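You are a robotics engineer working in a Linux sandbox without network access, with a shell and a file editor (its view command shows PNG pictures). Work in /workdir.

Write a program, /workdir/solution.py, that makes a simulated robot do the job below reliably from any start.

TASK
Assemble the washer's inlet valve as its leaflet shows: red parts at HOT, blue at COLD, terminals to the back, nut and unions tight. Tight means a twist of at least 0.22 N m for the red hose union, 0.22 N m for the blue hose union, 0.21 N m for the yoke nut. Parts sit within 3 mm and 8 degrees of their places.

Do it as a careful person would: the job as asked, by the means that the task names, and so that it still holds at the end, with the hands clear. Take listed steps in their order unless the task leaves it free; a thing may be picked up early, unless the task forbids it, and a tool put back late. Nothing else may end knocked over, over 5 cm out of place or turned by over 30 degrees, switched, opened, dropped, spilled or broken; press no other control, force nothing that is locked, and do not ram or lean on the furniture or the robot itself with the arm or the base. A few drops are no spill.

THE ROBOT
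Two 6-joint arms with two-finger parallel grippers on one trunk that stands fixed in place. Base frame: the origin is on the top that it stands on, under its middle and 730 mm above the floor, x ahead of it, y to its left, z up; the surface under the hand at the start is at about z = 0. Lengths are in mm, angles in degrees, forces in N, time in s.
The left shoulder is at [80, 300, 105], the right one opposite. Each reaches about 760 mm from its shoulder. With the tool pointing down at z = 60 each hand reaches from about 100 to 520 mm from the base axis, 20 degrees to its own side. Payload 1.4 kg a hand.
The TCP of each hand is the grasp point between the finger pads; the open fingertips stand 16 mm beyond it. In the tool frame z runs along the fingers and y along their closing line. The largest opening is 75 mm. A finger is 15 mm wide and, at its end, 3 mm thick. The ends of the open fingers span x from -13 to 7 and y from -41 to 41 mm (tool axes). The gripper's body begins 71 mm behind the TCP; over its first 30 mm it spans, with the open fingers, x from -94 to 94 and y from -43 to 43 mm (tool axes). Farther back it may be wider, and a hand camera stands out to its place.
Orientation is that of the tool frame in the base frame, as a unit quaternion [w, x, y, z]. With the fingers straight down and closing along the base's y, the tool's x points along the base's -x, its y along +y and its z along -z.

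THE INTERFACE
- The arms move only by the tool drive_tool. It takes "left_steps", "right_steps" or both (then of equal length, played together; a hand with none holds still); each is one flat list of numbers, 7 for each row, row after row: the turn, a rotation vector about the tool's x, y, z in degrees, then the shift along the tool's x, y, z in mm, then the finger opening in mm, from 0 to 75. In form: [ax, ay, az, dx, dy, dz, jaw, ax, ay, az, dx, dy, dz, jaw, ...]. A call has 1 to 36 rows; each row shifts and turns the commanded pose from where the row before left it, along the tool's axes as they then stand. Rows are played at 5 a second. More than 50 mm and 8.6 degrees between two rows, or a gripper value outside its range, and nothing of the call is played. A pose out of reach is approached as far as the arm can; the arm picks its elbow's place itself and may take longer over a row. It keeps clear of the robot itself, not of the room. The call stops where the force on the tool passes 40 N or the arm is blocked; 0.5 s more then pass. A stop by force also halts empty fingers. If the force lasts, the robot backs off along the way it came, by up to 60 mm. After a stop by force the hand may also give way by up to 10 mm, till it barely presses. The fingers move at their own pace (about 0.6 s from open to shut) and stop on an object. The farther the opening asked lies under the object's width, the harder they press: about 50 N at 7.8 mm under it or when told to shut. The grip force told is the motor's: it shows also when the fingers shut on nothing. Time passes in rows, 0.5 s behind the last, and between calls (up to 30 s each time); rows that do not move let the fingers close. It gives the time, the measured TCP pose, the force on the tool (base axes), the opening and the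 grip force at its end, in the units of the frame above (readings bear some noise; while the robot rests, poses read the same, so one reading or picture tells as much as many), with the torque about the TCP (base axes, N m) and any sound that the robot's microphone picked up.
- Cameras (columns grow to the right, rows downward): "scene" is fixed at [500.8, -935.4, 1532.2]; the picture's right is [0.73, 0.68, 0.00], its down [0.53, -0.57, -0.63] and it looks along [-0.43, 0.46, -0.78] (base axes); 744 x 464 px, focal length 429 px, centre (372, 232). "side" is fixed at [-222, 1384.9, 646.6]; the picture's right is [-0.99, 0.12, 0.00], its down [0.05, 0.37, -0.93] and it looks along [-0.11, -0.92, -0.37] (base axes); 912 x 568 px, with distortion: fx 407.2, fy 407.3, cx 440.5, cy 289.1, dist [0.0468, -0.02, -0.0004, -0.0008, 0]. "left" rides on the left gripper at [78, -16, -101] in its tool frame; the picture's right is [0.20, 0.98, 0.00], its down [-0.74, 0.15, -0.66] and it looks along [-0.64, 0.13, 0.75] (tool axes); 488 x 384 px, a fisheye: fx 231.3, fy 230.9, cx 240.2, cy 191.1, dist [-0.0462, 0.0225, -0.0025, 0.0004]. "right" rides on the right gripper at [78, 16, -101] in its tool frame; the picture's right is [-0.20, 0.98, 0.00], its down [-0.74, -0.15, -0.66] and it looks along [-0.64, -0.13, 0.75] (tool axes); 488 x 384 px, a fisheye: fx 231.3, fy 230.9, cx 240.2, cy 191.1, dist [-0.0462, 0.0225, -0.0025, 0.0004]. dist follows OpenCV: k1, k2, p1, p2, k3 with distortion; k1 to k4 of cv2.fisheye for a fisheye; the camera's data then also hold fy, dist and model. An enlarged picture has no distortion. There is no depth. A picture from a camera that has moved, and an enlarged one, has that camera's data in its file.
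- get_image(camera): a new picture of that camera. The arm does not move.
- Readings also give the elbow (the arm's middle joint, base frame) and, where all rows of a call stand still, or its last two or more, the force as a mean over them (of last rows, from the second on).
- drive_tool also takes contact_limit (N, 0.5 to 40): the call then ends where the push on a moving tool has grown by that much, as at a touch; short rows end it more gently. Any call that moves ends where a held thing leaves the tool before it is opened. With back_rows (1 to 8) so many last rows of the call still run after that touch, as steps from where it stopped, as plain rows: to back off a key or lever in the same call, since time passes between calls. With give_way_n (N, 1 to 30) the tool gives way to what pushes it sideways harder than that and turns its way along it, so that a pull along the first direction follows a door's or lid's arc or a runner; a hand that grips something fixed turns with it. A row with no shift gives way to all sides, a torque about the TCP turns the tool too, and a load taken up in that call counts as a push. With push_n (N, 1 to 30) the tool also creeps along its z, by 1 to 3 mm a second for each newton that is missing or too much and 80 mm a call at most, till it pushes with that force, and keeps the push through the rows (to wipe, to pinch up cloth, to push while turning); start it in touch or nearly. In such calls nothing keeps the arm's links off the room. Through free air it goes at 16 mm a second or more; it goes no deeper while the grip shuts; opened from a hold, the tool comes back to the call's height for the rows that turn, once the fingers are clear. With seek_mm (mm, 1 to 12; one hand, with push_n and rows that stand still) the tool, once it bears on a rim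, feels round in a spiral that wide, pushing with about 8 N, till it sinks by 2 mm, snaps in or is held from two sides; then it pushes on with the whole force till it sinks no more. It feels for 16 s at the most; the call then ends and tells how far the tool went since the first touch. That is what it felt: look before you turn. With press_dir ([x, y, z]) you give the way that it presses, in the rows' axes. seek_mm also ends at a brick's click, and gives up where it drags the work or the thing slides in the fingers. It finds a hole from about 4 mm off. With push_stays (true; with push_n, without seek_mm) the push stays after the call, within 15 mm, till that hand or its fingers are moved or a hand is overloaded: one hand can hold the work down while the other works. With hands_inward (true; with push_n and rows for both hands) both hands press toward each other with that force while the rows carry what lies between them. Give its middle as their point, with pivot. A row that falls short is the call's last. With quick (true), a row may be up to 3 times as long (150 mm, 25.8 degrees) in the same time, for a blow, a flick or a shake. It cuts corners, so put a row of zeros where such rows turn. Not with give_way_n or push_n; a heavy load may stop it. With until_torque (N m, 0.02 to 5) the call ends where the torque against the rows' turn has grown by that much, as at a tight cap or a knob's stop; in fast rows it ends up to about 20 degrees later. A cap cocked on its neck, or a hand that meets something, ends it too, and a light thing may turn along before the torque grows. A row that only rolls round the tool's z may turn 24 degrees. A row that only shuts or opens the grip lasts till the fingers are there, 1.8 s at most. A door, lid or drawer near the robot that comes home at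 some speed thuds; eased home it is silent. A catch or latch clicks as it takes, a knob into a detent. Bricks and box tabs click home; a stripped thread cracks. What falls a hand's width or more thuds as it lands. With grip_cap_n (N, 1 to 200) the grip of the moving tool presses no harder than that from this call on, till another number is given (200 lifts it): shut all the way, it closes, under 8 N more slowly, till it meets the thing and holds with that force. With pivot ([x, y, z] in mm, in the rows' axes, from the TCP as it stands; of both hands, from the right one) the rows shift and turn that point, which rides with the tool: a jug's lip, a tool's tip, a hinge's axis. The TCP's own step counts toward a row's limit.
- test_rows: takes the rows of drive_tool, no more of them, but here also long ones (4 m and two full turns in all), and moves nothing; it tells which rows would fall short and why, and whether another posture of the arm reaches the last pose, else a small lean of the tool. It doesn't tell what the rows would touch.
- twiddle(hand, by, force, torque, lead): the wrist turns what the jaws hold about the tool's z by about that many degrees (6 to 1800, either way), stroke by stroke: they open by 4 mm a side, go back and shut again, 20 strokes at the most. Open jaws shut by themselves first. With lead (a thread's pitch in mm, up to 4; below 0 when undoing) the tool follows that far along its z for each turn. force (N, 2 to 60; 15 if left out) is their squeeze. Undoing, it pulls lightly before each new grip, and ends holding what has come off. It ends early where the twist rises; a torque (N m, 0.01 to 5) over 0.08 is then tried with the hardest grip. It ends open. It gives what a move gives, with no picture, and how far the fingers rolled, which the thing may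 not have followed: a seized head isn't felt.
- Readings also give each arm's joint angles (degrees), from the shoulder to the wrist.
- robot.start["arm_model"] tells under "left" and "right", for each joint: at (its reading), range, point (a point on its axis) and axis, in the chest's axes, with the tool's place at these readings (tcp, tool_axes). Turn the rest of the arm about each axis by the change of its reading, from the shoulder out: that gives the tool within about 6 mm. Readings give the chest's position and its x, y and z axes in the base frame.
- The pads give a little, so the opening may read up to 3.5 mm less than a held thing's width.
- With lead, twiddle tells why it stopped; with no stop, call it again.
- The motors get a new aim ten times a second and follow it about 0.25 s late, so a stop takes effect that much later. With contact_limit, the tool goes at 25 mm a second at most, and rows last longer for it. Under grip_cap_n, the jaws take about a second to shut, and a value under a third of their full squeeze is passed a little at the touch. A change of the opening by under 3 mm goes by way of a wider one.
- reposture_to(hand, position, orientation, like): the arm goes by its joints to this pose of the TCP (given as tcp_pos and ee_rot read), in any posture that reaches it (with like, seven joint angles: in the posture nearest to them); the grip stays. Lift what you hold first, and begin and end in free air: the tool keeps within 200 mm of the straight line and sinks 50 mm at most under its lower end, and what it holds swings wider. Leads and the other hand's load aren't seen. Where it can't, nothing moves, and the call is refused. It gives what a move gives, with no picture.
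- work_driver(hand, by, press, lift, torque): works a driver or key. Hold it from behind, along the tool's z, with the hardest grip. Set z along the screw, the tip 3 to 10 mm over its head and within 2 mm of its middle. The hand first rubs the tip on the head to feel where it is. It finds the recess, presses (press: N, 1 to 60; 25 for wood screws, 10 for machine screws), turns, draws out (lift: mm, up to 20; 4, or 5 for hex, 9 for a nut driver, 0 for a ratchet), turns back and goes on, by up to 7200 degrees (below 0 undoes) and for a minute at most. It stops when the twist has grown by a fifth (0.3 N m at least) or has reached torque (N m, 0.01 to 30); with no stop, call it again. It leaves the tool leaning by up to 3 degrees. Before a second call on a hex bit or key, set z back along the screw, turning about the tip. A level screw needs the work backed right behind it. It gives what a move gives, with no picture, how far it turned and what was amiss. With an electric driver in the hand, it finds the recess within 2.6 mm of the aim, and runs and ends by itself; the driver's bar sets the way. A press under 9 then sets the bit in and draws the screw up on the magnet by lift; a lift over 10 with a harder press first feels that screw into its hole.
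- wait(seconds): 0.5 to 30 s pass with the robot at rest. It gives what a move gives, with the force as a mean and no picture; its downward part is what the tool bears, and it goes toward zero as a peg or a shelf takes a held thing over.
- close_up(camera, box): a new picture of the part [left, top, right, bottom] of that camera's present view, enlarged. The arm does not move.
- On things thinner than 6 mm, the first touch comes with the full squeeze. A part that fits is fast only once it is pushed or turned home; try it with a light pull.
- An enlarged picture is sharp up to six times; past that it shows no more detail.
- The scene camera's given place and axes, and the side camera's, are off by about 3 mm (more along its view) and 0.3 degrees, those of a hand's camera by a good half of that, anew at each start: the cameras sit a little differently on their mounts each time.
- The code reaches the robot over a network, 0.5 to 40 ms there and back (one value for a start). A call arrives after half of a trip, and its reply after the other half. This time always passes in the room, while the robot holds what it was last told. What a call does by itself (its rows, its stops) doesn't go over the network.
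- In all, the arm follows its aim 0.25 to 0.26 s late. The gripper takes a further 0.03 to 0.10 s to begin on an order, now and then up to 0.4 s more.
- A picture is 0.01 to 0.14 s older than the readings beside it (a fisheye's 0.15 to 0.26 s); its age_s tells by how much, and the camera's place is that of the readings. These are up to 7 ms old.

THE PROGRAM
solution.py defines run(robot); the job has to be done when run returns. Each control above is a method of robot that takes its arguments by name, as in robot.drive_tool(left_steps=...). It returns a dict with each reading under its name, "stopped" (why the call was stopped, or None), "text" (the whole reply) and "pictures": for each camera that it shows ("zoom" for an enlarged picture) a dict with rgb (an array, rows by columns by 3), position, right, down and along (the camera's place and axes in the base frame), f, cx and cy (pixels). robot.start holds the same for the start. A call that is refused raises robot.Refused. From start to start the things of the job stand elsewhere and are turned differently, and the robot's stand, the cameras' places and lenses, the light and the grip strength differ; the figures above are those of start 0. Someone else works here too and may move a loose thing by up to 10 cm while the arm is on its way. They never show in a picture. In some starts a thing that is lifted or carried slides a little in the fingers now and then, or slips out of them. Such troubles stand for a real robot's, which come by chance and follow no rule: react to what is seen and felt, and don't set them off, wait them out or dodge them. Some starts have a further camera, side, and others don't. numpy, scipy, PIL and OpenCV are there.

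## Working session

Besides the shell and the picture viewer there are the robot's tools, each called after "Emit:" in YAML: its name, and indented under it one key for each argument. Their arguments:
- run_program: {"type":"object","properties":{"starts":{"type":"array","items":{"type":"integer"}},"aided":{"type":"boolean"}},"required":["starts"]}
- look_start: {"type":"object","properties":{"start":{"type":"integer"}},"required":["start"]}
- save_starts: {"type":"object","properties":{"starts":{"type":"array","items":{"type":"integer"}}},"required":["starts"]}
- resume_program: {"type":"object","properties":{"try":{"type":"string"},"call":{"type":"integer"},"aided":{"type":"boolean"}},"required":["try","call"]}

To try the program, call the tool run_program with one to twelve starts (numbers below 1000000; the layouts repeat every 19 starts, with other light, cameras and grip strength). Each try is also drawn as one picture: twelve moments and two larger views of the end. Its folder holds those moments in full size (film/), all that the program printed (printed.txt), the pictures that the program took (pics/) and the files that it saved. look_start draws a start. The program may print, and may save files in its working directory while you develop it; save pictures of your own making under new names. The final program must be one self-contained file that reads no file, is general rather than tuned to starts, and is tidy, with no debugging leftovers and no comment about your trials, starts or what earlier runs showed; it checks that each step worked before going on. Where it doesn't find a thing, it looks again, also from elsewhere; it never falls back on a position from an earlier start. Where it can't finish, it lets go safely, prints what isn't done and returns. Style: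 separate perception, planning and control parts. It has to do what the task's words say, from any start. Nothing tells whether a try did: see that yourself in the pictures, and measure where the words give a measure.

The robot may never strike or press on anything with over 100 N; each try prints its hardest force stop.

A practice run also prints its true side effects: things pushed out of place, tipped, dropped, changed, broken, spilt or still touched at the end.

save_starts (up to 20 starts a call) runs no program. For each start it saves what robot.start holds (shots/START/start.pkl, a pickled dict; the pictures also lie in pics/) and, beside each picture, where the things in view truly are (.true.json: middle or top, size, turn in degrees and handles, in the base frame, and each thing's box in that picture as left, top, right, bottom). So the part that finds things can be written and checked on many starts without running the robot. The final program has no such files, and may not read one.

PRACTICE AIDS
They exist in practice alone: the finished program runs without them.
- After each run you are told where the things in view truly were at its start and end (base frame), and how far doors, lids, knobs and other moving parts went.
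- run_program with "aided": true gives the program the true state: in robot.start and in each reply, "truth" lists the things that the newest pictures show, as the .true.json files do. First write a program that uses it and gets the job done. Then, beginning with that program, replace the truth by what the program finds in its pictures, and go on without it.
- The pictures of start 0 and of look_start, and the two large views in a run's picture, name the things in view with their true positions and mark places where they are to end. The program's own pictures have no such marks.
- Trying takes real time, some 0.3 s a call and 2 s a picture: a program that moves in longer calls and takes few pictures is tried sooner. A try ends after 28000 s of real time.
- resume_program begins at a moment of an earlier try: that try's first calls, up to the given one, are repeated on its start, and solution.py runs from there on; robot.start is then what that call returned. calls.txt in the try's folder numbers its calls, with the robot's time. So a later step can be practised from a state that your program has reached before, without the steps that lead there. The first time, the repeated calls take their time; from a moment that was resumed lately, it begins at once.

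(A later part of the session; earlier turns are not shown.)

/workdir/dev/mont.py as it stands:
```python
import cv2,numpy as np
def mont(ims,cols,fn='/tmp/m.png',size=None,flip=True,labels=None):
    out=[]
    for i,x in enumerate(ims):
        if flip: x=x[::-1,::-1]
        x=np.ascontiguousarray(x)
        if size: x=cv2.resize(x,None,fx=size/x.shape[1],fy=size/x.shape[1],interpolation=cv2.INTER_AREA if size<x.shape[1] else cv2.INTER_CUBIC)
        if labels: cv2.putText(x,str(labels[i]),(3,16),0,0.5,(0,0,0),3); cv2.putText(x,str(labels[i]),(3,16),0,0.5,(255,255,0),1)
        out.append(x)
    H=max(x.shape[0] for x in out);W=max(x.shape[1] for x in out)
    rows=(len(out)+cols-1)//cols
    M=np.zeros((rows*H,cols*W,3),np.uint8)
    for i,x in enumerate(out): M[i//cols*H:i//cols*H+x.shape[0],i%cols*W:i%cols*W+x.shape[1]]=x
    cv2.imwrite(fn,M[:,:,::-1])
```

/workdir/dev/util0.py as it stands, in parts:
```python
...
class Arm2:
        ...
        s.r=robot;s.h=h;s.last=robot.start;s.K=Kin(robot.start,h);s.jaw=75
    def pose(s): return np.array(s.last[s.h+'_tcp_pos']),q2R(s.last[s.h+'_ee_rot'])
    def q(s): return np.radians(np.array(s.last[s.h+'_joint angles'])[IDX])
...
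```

View /tmp/m.png

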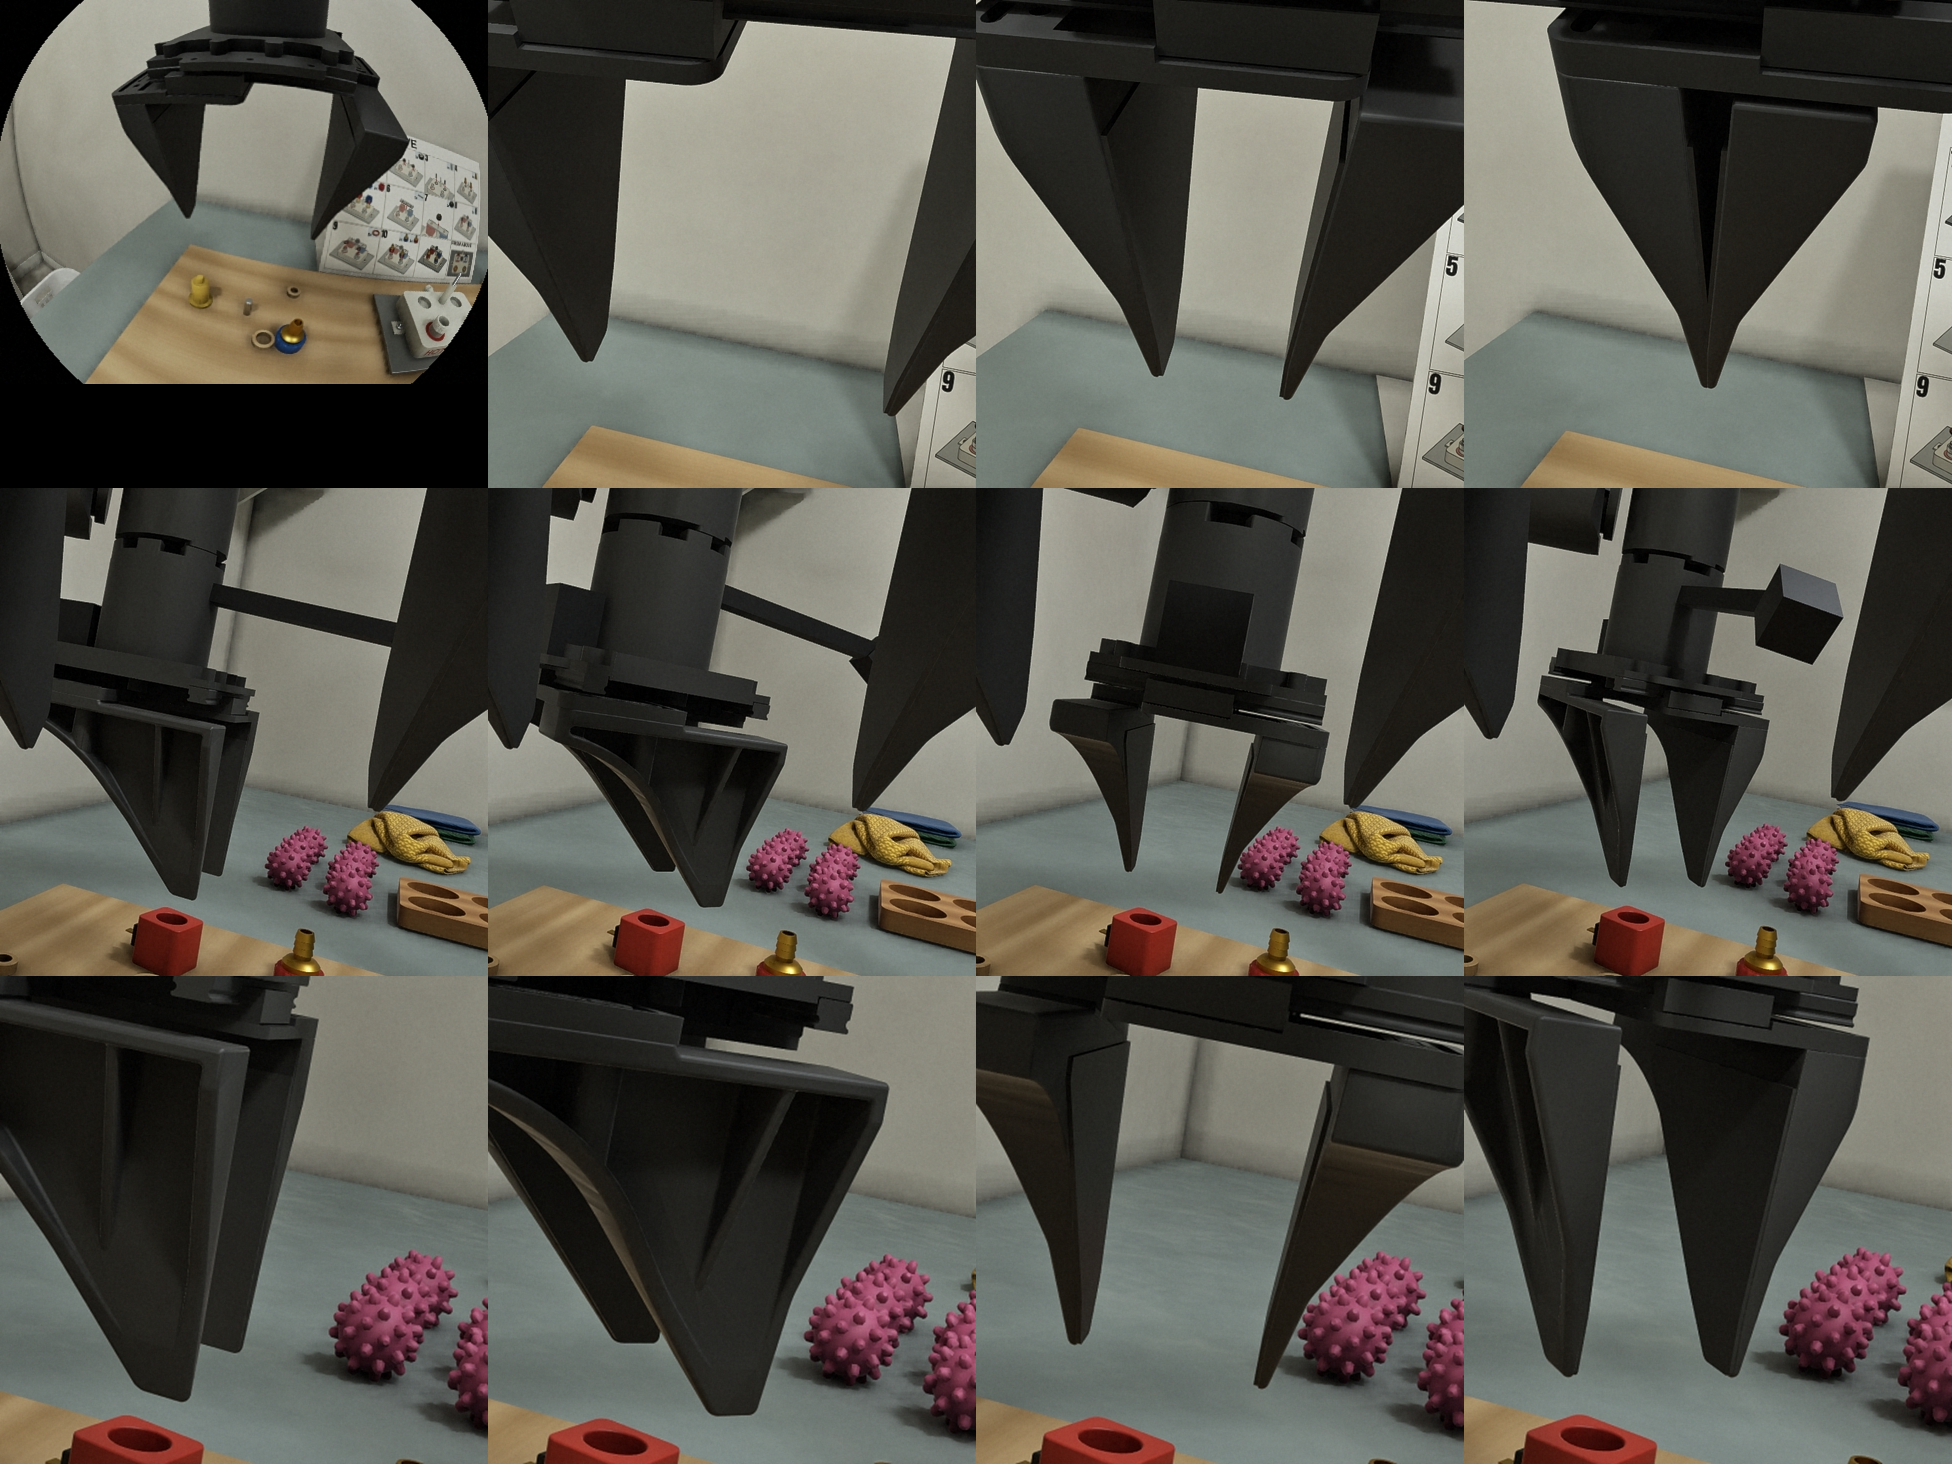

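```bash
mkdir -p /workdir/src && cd /workdir && cat > src/a_geometry.py <<'EOF'
import cv2
import numpy as np
from scipy.spatial import ConvexHull
from scipy.spatial.transform import Rotation

# =============================================================================
# Geometry: poses are 4 x 4 matrices, lengths are in mm
# =============================================================================

UP = np.array([0.0, 0.0, 1.0])


def unit(v):
    v = np.asarray(v, float)
    return v / np.maximum(np.linalg.norm(v, axis=-1, keepdims=True), 1e-12)


def rotation(vector):
    return cv2.Rodrigues(np.asarray(vector, float))[0]


def rotation_vector(R):
    return Rotation.from_matrix(R).as_rotvec()


def turn(axis, degrees):
    """The rotation about 'x', 'y', 'z' or a given direction."""
    axis = np.eye(3)['xyz'.index(axis)] if isinstance(axis, str) else unit(axis)
    return rotation(axis * np.radians(degrees))


def swing(a, b):
    """The smallest rotation that takes direction a to direction b."""
    axis = np.cross(a, b)
    if np.linalg.norm(axis) < 1e-9:
        return np.eye(3) if np.dot(a, b) > 0 else turn(np.cross(a, [0.6, 0.64, 0.48]), 180)
    return turn(axis, angle_between(a, b))


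def angle_between(a, b):
    return float(np.degrees(np.arctan2(np.linalg.norm(np.cross(a, b)), np.dot(a, b))))


def heading(v):
    return float(np.degrees(np.arctan2(v[1], v[0])))


def wrap(degrees, period=360.0):
    return (degrees + period / 2) % period - period / 2


def pose(position=(0, 0, 0), R=None):
    T = np.eye(4)
    T[:3, 3] = position
    if R is not None:
        T[:3, :3] = R
    return T


def inverse(T):
    return pose(-T[:3, :3].T @ T[:3, 3], T[:3, :3].T)


def apply(T, points):
    return np.asarray(points, float) @ T[:3, :3].T + T[:3, 3]


def shifted(T, shift):
    return pose(T[:3, 3] + shift, T[:3, :3])


def nudged(T, step, about=None):
    """T after a small step (shift, rotation vector) in the outer frame, turned about a point."""
    about = T[:3, 3] if about is None else about
    R = rotation(step[3:])
    return pose(about + R @ (T[:3, 3] - about) + step[:3], R @ T[:3, :3])


def difference(A, B, about=None):
    """The step for nudged() that takes B to A."""
    about = B[:3, 3] if about is None else about
    D = A @ inverse(B)
    return np.r_[apply(D, about) - about, rotation_vector(D[:3, :3])]


def blend(A, B, share):
    return nudged(A, share * difference(B, A))


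def upright(T):
    """T with its z axis set to the vertical."""
    return pose(T[:3, 3], swing(T[:3, 2], UP) @ T[:3, :3])


def tilt(T):
    return angle_between(T[:3, 2], UP)


EOF
cat > src/b_camera.py <<'EOF'
# =============================================================================
# Perception: pictures
# =============================================================================

class Lens:
    """Projects between a camera's own frame and its pixels."""

    def __init__(self, data):
        self.f = np.array([data['f'], data.get('fy', data['f'])])
        self.centre = np.array([data['cx'], data['cy']]) - 0.5
        self.fisheye = data.get('model') == 'fisheye'
        self.k = np.asarray(data['dist'], float) if self.fisheye else None

    def _bent(self, theta):
        return theta * np.polyval(np.r_[self.k[::-1], 1.0], theta ** 2)

    def project(self, points):
        points = np.asarray(points, float)
        xy, z = points[..., :2], points[..., 2:]
        if not self.fisheye:
            return self.centre + self.f * xy / np.maximum(z, 1e-3)
        r = np.maximum(np.linalg.norm(xy, axis=-1, keepdims=True), 1e-9)
        return self.centre + self.f * xy * self._bent(np.arctan2(r, z)) / r

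    def rays(self, pixels):
        xy = (np.asarray(pixels, float) - self.centre) / self.f
        if not self.fisheye:
            return unit(np.concatenate([xy, np.ones_like(xy[..., :1])], -1))
        r = np.maximum(np.linalg.norm(xy, axis=-1, keepdims=True), 1e-9)
        theta = r.copy()
        for _ in range(8):
            theta += r - self._bent(theta)
        return np.concatenate([xy * np.sin(theta) / r, np.cos(theta)], -1)


def camera_pose(data):
    axes = np.column_stack([data['right'], data['down'], data['along']])
    return pose(data['position'], Rotation.from_matrix(axes).as_matrix())


EOF
cat > dev/t1.py <<'EOF'
import sys,pickle
exec(open('../src/a_geometry.py').read()); exec(open('../src/b_camera.py').read())
from mont import *
L=[e for e in pickle.load(open('../runs/007_start8/log.pkl','rb')) if e['tag']=='valve']
def tri(rays):
    A=np.zeros((3,3));b=np.zeros(3)
    for c,d in rays:
        M=np.eye(3)-np.outer(d,d);A+=M;b+=M@c
    return np.linalg.solve(A,b)
ims=[]
for e in L:
    if not e['zooms']: continue
    z=e['zooms'][0]; T=camera_pose(z); ln=Lens(z)
    g=np.stack(np.meshgrid(np.arange(-130,130,.5),np.arange(-130,130,.5),indexing='ij'),-1)
    P=np.concatenate([g+[422,20],np.full(g.shape[:2]+(1,),50.)],-1)
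    uv=ln.project(apply(inverse(T),P)).astype(np.float32)
    im=cv2.remap(z['rgb'],uv[...,0],uv[...,1],cv2.INTER_LINEAR)
    for k in range(20,520,40): im[k,::4]=(0,255,0); im[::4,k]=(0,255,0)
    ims.append(im)
mont(ims[:3]+ims[12:15],3)
EOF
cd dev; python3 t1.py
```

```text
(no output)
```

View /tmp/m.png

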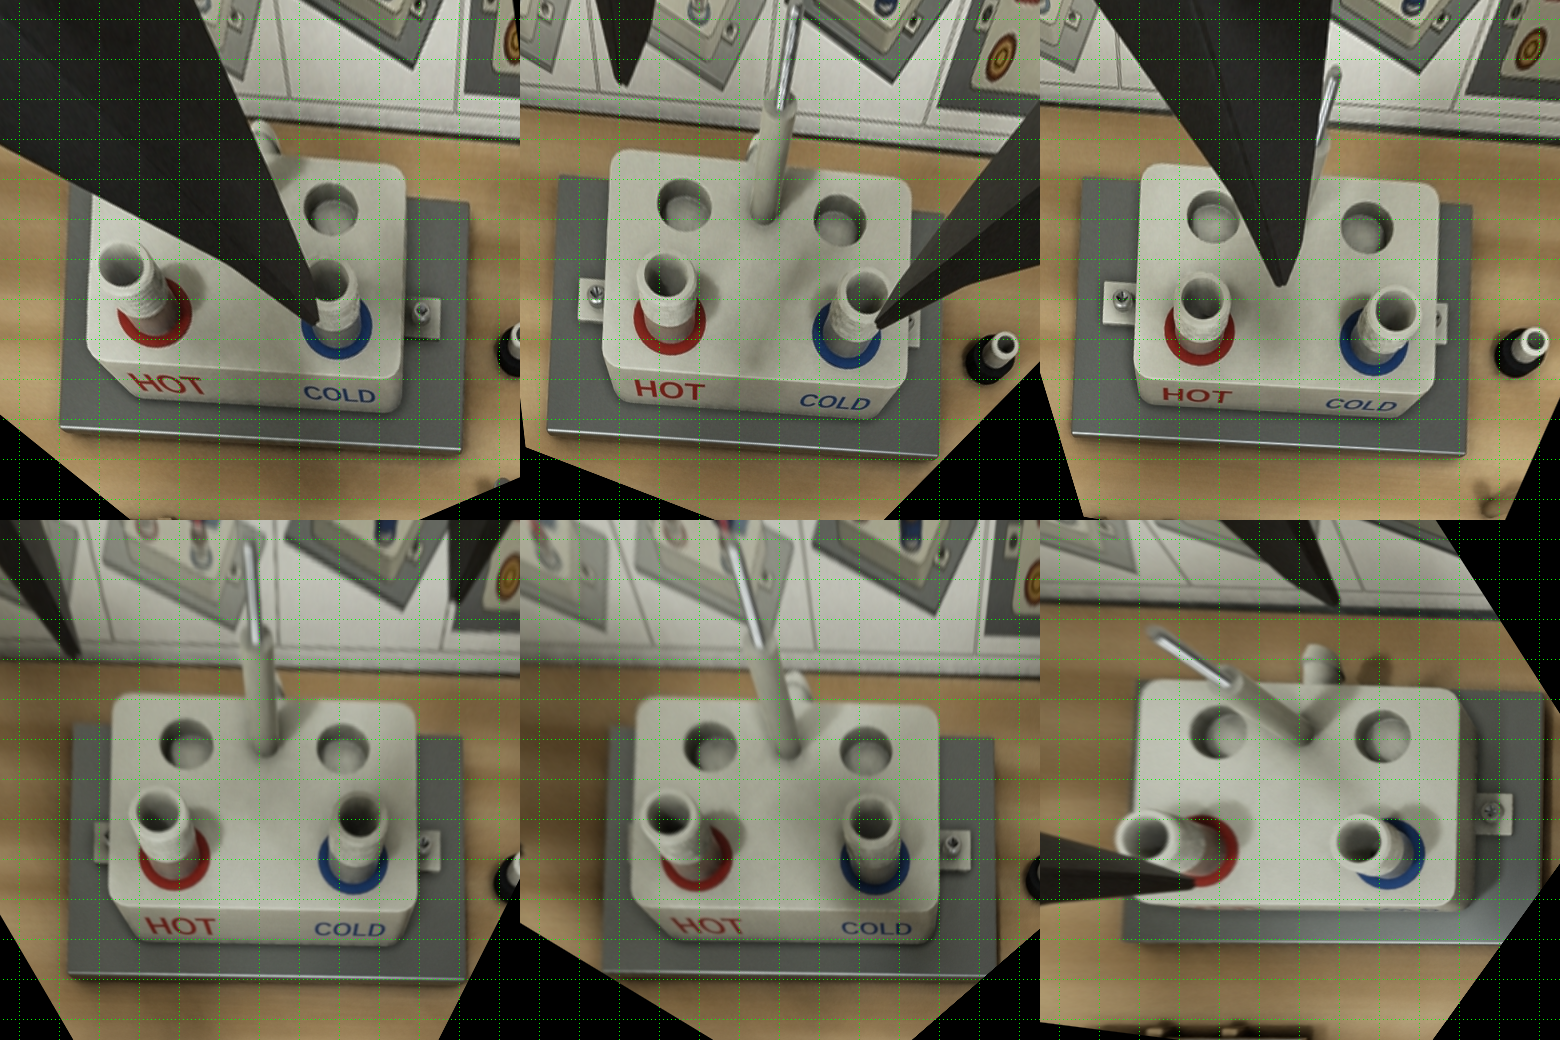

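```bash
cd /workdir && cat >> src/b_camera.py <<'EOF'
class Picture:
    """A picture with its lens, and the colour gradients in which edges are sought."""

    def __init__(self, data):
        self.rgb = np.asarray(data['rgb'])
        self.lens = Lens(data)
        self.height, self.width = self.rgb.shape[:2]
        self.read_pose = camera_pose(data)
        self.valid = np.ones((self.height, self.width), np.uint8)
        if self.lens.fisheye:
            rows, cols = np.mgrid[:self.height, :self.width]
            self.valid[np.hypot(cols - self.lens.centre[0], rows - self.lens.centre[1]) > 236] = 0
        self.valid = cv2.erode(self.valid, np.ones((5, 5)), borderValue=0)
        self._gradients = {}

    def gradients(self, blur):
        """The x and y gradients of lightness and of two colour channels."""
        if blur not in self._gradients:
            lab = cv2.cvtColor(self.rgb.astype(np.float32) / 255, cv2.COLOR_RGB2Lab)
            lab[..., 0] = cv2.GaussianBlur(lab[..., 0], (0, 0), blur)
            lab[..., 1:] = cv2.GaussianBlur(lab[..., 1:], (0, 0), max(blur, 1.2))
            self._gradients[blur] = [cv2.Sobel(lab, cv2.CV_32F, dx, 1 - dx, scale=0.125) for dx in (1, 0)]
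        return self._gradients[blur]

    def covers(self, pixels):
        col = np.clip(np.round(pixels[:, 0]), 0, self.width - 1).astype(int)
        row = np.clip(np.round(pixels[:, 1]), 0, self.height - 1).astype(int)
        return self.valid[row, col] > 0

    def edge_strength(self, pixels, normals, offsets, blur):
        """How strongly an edge across each normal shows, at these offsets along it."""
        at = (pixels[:, None] + offsets[None, :, None] * normals[:, None]).astype(np.float32)
        gx, gy = (cv2.remap(g, at[..., 0], at[..., 1], cv2.INTER_CUBIC) for g in self.gradients(blur))
        nx, ny = normals[:, None, 0, None], normals[:, None, 1, None]
        across = np.linalg.norm(gx * nx + gy * ny, axis=2)
        along = np.linalg.norm(gy * nx - gx * ny, axis=2)
        inside = cv2.remap(self.valid, at[..., 0], at[..., 1], cv2.INTER_NEAREST)
        return across * inside, along


EOF
cat > src/c_shapes.py <<'EOF'
# =============================================================================
# Perception: shapes, and the edges that they show from an eye
# =============================================================================

class Solid:
    """A closed triangle mesh; it hides what lies behind it and shows its silhouette."""

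    def __init__(self, vertices, faces, outlined=True):
        self.vertices, self.faces, self.outlined = np.asarray(vertices, float), np.asarray(faces), outlined
        a, b, c = (self.vertices[self.faces[:, i]] for i in range(3))
        self.normals = np.cross(b - a, c - a)
        self.middle = (self.vertices.min(0) + self.vertices.max(0)) / 2
        self.radius = np.linalg.norm(self.vertices - self.middle, axis=1).max()
        owners = {}
        for index, face in enumerate(self.faces.tolist()):
            for i in range(3):
                owners.setdefault((min(face[i - 1], face[i]), max(face[i - 1], face[i])), []).append(index)
        shared = [(*edge, *faces) for edge, faces in owners.items() if len(faces) == 2]
        self.edges, self.edge_faces = np.array(shared)[:, :2], np.array(shared)[:, 2:]

    def facing(self, eye):
        return np.einsum('ij,ij->i', self.normals, eye - self.vertices[self.faces[:, 0]]) > 0

    def silhouette(self, eye):
        front = self.facing(eye)[self.edge_faces]
        return self.vertices[self.edges[front[:, 0] != front[:, 1]]]

    def hides(self, eye, points, slack):
        hidden = np.zeros(len(points), bool)
        rays = points - eye
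        length = np.linalg.norm(rays, axis=1)
        rays = rays / length[:, None]
        near = np.flatnonzero(np.linalg.norm(np.cross(rays, self.middle - eye), axis=1) < self.radius)
        front = self.facing(eye)
        if not len(near) or not front.any():
            return hidden
        a, b, c = (self.vertices[self.faces[front, i]] - eye for i in range(3))
        rays = rays[near]
        crossed = (rays @ np.cross(b, a).T > 0) & (rays @ np.cross(c, b).T > 0) & (rays @ np.cross(a, c).T > 0)
        i, j = np.nonzero(crossed)
        normals = self.normals[front][j]
        depth = np.einsum('ij,ij->i', a[j], normals) / np.einsum('ij,ij->i', rays[i], normals)
        hidden[near[i[(depth > 0) & (depth < length[near[i]] - slack)]]] = True
        return hidden


def stacked(rings, outlined=True):
    """The solid through rings of points, each counter-clockwise, going up on its outside."""
    rings = np.asarray(rings, float)
    count, n = rings.shape[:2]
    i, j = np.arange(n), (np.arange(n) + 1) % n
    faces = [np.column_stack([np.full(n, count * n), j, i]),
             np.column_stack([np.full(n, count * n + 1), (count - 1) * n + i, (count - 1) * n + j])]
    for k in range(0, (count - 1) * n, n):
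        faces += [np.column_stack([k + i, k + j, k + n + j]), np.column_stack([k + i, k + n + j, k + n + i])]
    return Solid(np.vstack([rings.reshape(-1, 3), rings[0].mean(0), rings[-1].mean(0)]), np.vstack(faces), outlined)


def circle(radius, z, x=0.0, y=0.0, n=36):
    a = np.arange(n) * 2 * np.pi / n
    radius = radius * (1 + (np.pi / n) ** 2 / 3)
    return np.column_stack([x + radius * np.cos(a), y + radius * np.sin(a), np.full(n, float(z))])


def rounded(half_x, half_y, corner, z, x=0.0, y=0.0):
    points = [(sx * (half_x - corner) + corner * np.cos(a), sy * (half_y - corner) + corner * np.sin(a), 0.0)
              for k, (sx, sy) in enumerate([(1, 1), (-1, 1), (-1, -1), (1, -1)])
              for a in np.radians(90 * k + np.linspace(0, 90, 6 if corner else 1))]
    return np.array(points) + [x, y, z]


def lathe(profile, x=0.0, y=0.0, outlined=True):
    return stacked([circle(r, z, x, y) for r, z in profile], outlined)


def slab(half_x, half_y, corner, low, high, x=0.0, y=0.0, outlined=True):
    return stacked([rounded(half_x, half_y, corner, z, x, y) for z in (low, high)], outlined)


def hull(points, outlined=True):
    shell = ConvexHull(points)
    a, b, c = (shell.points[shell.simplices[:, i]] for i in range(3))
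    outward = np.einsum('ij,ij->i', np.cross(b - a, c - a), shell.equations[:, :3]) > 0
    return Solid(shell.points, np.where(outward[:, None], shell.simplices, shell.simplices[:, ::-1]), outlined)


class Shape:
    """Solids, and closed lines on them that show as edges wherever they can be seen."""

    def __init__(self, solids, lines=()):
        self.solids = solids
        self.lines = [np.stack([line, np.roll(line, -1, 0)], 1) for line in lines]
        self.vertices = np.vstack([solid.vertices for solid in solids])

    def hides(self, eye, points, slack=0.8):
        hidden = np.zeros(len(points), bool)
        for solid in self.solids:
            hidden |= solid.hides(eye, points, slack)
        return hidden

    def edges(self, eye, spacing):
        """Points on the edges seen from the eye, their tangents, and the length each stands for."""
        segments = np.concatenate([s.silhouette(eye) for s in self.solids if s.outlined] + self.lines)
        _, first = np.unique(np.round(segments.sum(1), 2), axis=0, return_index=True)
        start, span = segments[first, 0], segments[first, 1] - segments[first, 0]
        length = np.linalg.norm(span, axis=1)
        count = np.maximum(np.round(length / spacing), 1).astype(int)
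        owner = np.repeat(np.arange(len(start)), count)
        share = (np.arange(len(owner)) - np.repeat(np.cumsum(count) - count, count) + 0.5) / count[owner]
        points = start[owner] + share[:, None] * span[owner]
        seen = ~self.hides(eye, points) & (length[owner] > 1e-3)
        return points[seen], unit(span[owner][seen]), (length / count)[owner][seen]


EOF
cat > dev/eng.py <<'EOF'
import sys,pickle,os,time
for f in ('a_geometry','b_camera','c_shapes'): exec(open(f'/workdir/src/{f}.py').read())
from mont import *
def finger_shapes(w):
    out=[]
    for s in (1,-1):
        tip=[(x,s*(w/2+y),17) for x in(-8,6) for y in(-1,4)]
        mid=[(x,s*(w/2+y),-8) for x in(-22,9) for y in(-1,10)]
        base=[(x,s*(w/2+y),-66) for x in(-55,14) for y in(-1,36)]
        out.append(hull(np.array(tip+mid+base)))
    out.append(slab(60,52,0,-200,-60,x=-40))
    return Shape(out)
def mount(h):
    s=1 if h=='left' else -1
    return None
def sample(shape,T,pic,blockers=(),spacing=2.0):
    """T: shape in the camera frame"""
    eye=inverse(T)[:3,3]
    X,t,l=shape.edges(eye,spacing)
    P=apply(T,X); keep=P[:,2]>10
    for sh,Tb in blockers:
        Ti=inverse(Tb); keep&=~sh.hides(Ti[:3,3],apply(Ti,P))
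    uv=pic.lens.project(P); keep&=pic.covers(uv)
    X,t,l,P,uv=X[keep],t[keep],l[keep],P[keep],uv[keep]
    d=pic.lens.project(P+0.1*t@T[:3,:3].T)-uv
    w=np.linalg.norm(d,axis=1)*10*l
    d=unit(d); n=np.c_[-d[:,1],d[:,0]]
    g=np.stack([((pic.lens.project(P+0.05*e)-uv)*n).sum(1)/0.05 for e in np.eye(3)],1)
    return X,P,uv,n,w,g
def refine(shape,T,pic,prior,blockers=(),ranges=(12,6,3,2),spacing=2.0,about=None):
    T0=T
    for L in ranges:
        X,P,uv,n,w,g=sample(shape,T,pic,blockers,spacing)
        if len(X)<10: return T,0,None
        c=T[:3,3]
        J=np.c_[g,np.cross(P-c,g)]
        off=np.arange(-2*L,2*L+.01,max(0.25,L/10))
        ac,al=pic.edge_strength(uv,n,off,0.7 if L<5 else 1.2)
        r=np.maximum(ac-al,0)
        # peaks
        pk=np.zeros_like(r,bool); pk[:,1:-1]=(ac[:,1:-1]>ac[:,:-2])&(ac[:,1:-1]>=ac[:,2:])
        den=np.zeros_like(r); den[:,1:-1]=ac[:,:-2]-2*ac[:,1:-1]+ac[:,2:]
        num=np.zeros_like(r); num[:,1:-1]=ac[:,:-2]-ac[:,2:]
        pos=off+np.where(pk,0.5*num/np.minimum(den,-1e-6),0)*(off[1]-off[0])
        s=np.where(pk,r**2/(r**2+2.0**2),0)
        d0=difference(T0,T); step=np.zeros(6); Pi=np.diag(1/prior**2)
        ww=np.minimum(w,8)/8
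        for sig in np.geomspace(L,max(L/4,0.6),8):
            k=s*np.exp(-0.5*((pos-(J@step)[:,None])/sig)**2)
            tot=k.sum(1); m=(k*pos).sum(1)/(tot+1e-9); W=ww*tot/(tot+0.15)
            H=(J.T*W)@J/sig**2
            step=np.linalg.solve(H+Pi,(J.T*W)@m/sig**2+Pi@d0)
        T=nudged(T,step)
    res=m-J@step
    return T,(ww*np.minimum(k.max(1),1)).sum()/ww.sum(),dict(X=X,P=P,uv=uv,n=n,W=W,m=m,res=res,g=g,H=H,J=J)
def overlay(pic,items,scale=1):
    im=cv2.resize(pic.rgb,None,fx=scale,fy=scale,interpolation=cv2.INTER_CUBIC)
    for shape,T,bl in items:
        X,P,uv,n,w,g=sample(shape,T,pic,bl,1.0)
        for u in uv: 
            x,y=np.round((u+.5)*scale-.5).astype(int); im[y,x]=(0,255,0)
    return im
def tool_pose(rd,h):
    q=rd[h+'_ee_rot']; return pose(rd[h+'_tcp_pos'],Rotation.from_quat([*q[1:],q[0]]).as_matrix())
def blob(pic,col):
    rgb=pic.rgb.astype(float)+1
    r,g,b=rgb[...,0],rgb[...,1],rgb[...,2]
    m=(r>2.2*g)&(r>50) if col=='red' else (b>1.8*r)&(b>45)
    return m.astype(np.uint8)
EOF
cat > dev/t2.py <<'EOF'
from eng import *
P0=dict(hx=55,hy=78,cr=10,sx=28,sy=40,sr=13.5,ix=-28,iy=46,ring=18,iz=24,bore=9.5,ir=13,pr=7,pz=38,stud=3,sz=63,px0=-78,px1=62,py=115,plz=-30,neck=12,ringz=0.2,tz=9)
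def valve(p):
    S=[slab(p['hx'],p['hy'],p['cr'],p['plz'],0),slab((p['px1']-p['px0'])/2,p['py'],0,p['plz']-4,p['plz'],x=(p['px1']+p['px0'])/2),
       lathe([(p['pr'],0),(p['pr'],p['pz']),(p['stud'],p['pz']),(p['stud'],p['sz'])],p['sx'],0)]
    L=[rounded(p['hx'],p['hy'],p['cr'],0)]
    for s in(1,-1):
        S.append(lathe([(p['neck'],0),(p['neck'],p['tz']),(p['ir'],p['tz']+1),(p['ir'],p['iz']-1.5),(p['ir']-1.5,p['iz'])],p['ix'],s*p['iy']))
        L+=[circle(p['sr'],0,p['sx'],s*p['sy']),circle(p['ring'],p['ringz'],p['ix'],s*p['iy']),circle(p['bore'],p['iz'],p['ix'],s*p['iy'])]
    return Shape(S,L)
def find(sh,pic,T0,bl,nstart=14,seed=0):
    # translation search then refinement
    rng=np.random.default_rng(seed); best=None
    prior=np.r_[[15]*3,[0.08]*3]
    for i in range(nstart):
        T=T0 if i==0 else nudged(T0,np.r_[rng.normal(size=3)*2,rng.normal(size=3)*0.035],np.zeros(3))
        T,sc,_=refine(sh,T,pic,prior,bl,(10,6,3) if pic.lens.fisheye else (16,8,4),4.0)
        if best is None or sc>best[0]: best=(sc,T)
    return refine(sh,best[1],pic,prior,bl,(4,2,2))
if __name__=='__main__':
    L=[e for e in pickle.load(open('../runs/007_start8/log.pkl','rb')) if e['tag']=='valve']
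    sh=valve(P0); ims=[]; out=[]
    for e in L:
        if not e['zooms']: continue
        pic=Picture(e['zooms'][0]); Tc=pic.read_pose
        bl=[(finger_shapes(75),inverse(Tc)@tool_pose(e['reading'],e['h']))]
        t0=time.time()
        T,sc,info=find(sh,pic,inverse(Tc)@pose([412,20,46]),bl)
        print(e['h'],round(sc,2),np.round(Tc@T,3)[:3,3],np.round(np.degrees(rotation_vector((Tc@T)[:3,:3])),1),time.time()-t0)
        ims.append(overlay(pic,[(sh,T,bl)])); out.append((e,T,bl[0][1],sc))
    mont(ims[:6]+ims[12:18],4)
    pickle.dump(out,open('/tmp/vfit.pkl','wb'))
EOF
cd dev; python3 t2.py
```

```text
Traceback (most recent call last):
  File "/workdir/dev/t2.py", line 26, in <module>
    bl=[(finger_shapes(75),inverse(Tc)@tool_pose(e['reading'],e['h']))]
                                       ~~~~~~~~~^^^^^^^^^^^^^^^^^^^^^
  File "/workdir/dev/eng.py", line 64, in tool_pose
    q=rd[h+'_ee_rot']; return pose(rd[h+'_tcp_pos'],Rotation.from_quat([*q[1:],q[0]]).as_matrix())
      ~~^^^^^^^^^^^^^
KeyError: 'left_ee_rot'
```

View /tmp/m.png

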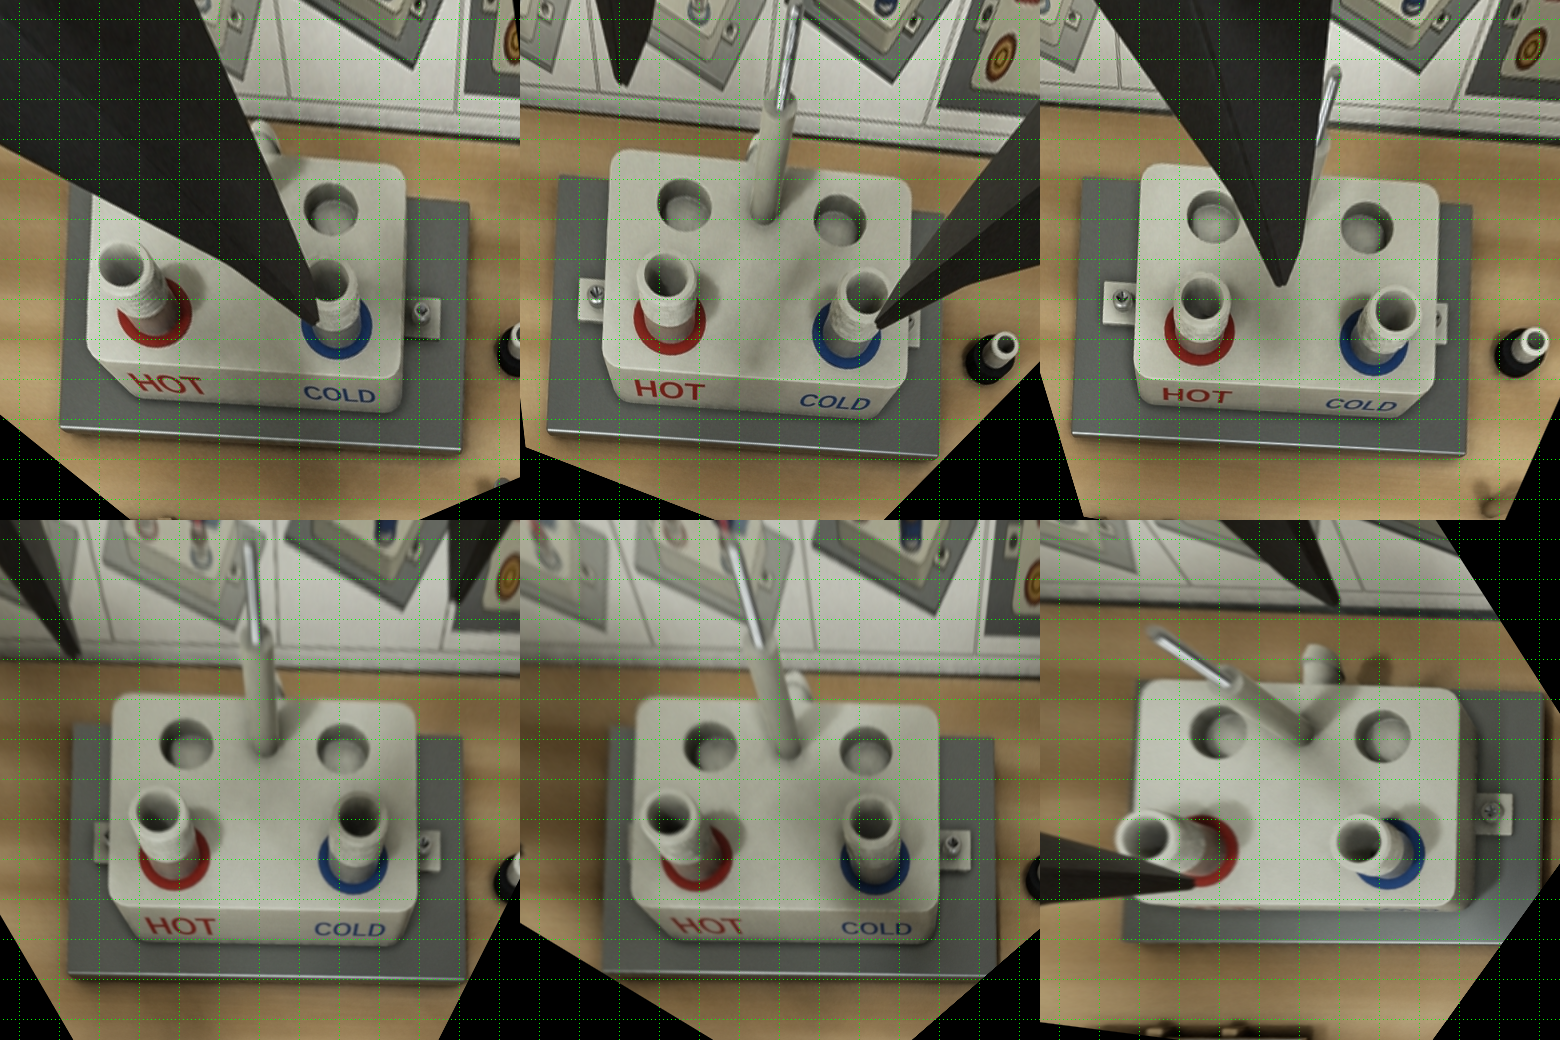

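```bash
cd /workdir/dev && cat >> eng.py <<'EOF'
def load_start(s): return pickle.load(open(f'/workdir/shots/{s%19}/start.pkl','rb'))
def mount(h,s):
    st=load_start(s); return inverse(tool_pose(st,h))@camera_pose(st['pictures'][h])
EOF
python3 -c "
from eng import *
np.set_printoptions(precision=4,suppress=True)
for s in (0,1,2,8):
  for h in ('left','right'):
    M=mount(h,s); print(h,M[:3,3],np.degrees(rotation_vector(M[:3,:3])))
"
sed -i "s/inverse(Tc)@tool_pose(e\['reading'\],e\['h'\])/inverse(mount(e['h'],8))/" t2.py; python3 t2.py
```

```text
left [  78.365   -16.3954 -101.4025] [-34.3609 -27.995   74.7739]
right [  77.4891   15.4378 -101.0487] [-29.4638 -36.1526  96.8079]
left [  78.1576  -16.3957 -101.3414] [-34.4434 -27.7929  74.7013]
right [  77.4568   15.6278 -100.6917] [-29.5902 -36.156   96.7756]
left [  77.8895  -16.9393 -101.7247] [-34.2471 -27.8277  74.7807]
right [  76.6314   16.1479 -100.3893] [-29.4185 -36.1511  96.7894]
left [  78.3121  -16.5456 -101.9334] [-34.3084 -28.0443  74.8239]
right [  77.1925   15.9392 -100.9455] [-29.4046 -36.2636  96.8623]
left 0.38 [425.751  26.546  49.173] [ 2.5 -5.6 -1.8] 0.4029653072357178
left 0.34 [425.53   28.034  48.705] [  1.8 -13.   -2.9] 0.3430900573730469
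left 0.36 [417.777  23.72   43.05 ] [ 2.4 -2.4 -2.4] 0.33737802505493164
left 0.32 [414.194  26.218  45.443] [ 2.4 -7.8 -2.3] 0.33623409271240234
left 0.35 [422.111  27.597  41.315] [ 3.  -4.6 -1.8] 0.312877893447876
left 0.32 [418.668  26.744  50.183] [ 1.8 -7.5 -2.4] 0.2875041961669922
left 0.32 [418.077  30.689  46.423] [ 2.7 -3.4 -1.6] 0.2728114128112793
left 0.35 [422.383  27.05   40.446] [ 2.6 -4.9 -2.2] 0.3022747039794922
left 0.38 [415.367  25.681  42.794] [ 2.1 -0.  -2.4] 0.3206360340118408
left 0.28 [422.401  26.894  41.667] [ 3.  -3.7 -1.5] 0.31272006034851074
left 0.28 [418.872  25.776  43.519] [ 3.5 -5.  -2. ] 0.31331896781921387
left 0.32 [414.954  25.47   42.595] [ 2.  -1.2 -1.6] 0.31472277641296387
right 0.26 [416.917  17.848  47.559] [ 1.4 -5.2 -0.2] 0.3175048828125
right 0.28 [415.635  17.778  47.793] [ 2.  -4.3  0.4] 0.3247990608215332
right 0.26 [414.752  20.439  49.882] [ 1.6 -1.2 -1.4] 0.32163023948669434
right 0.31 [415.934  20.202  50.506] [ 0.9 -4.3 -0.4] 0.2861607074737549
right 0.29 [411.229  22.932  52.294] [ 1.7 -1.6 -0.1] 0.310396671295166
right 0.32 [419.097  23.095  49.982] [ 3.7  0.6 -0.8] 0.31993699073791504
right 0.38 [424.349  19.795  41.103] [ 1.3 -3.9  0.4] 0.30515623092651367
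right 0.3 [417.055  16.491  45.495] [ 1.5 -4.5 -0.3] 0.31148648262023926
right 0.34 [413.08   20.362  49.484] [ 1.6 -0.4 -0.4] 0.31998705863952637
right 0.22 [414.809  20.607  45.802] [ 1.6 -1.4 -1.7] 0.30037760734558105
right 0.36 [414.442  22.907  51.297] [2.6 2.9 0. ] 0.3149716854095459
right 0.25 [413.737  19.809  50.325] [ 1.3 -1.7 -0.1] 0.30313825607299805
```

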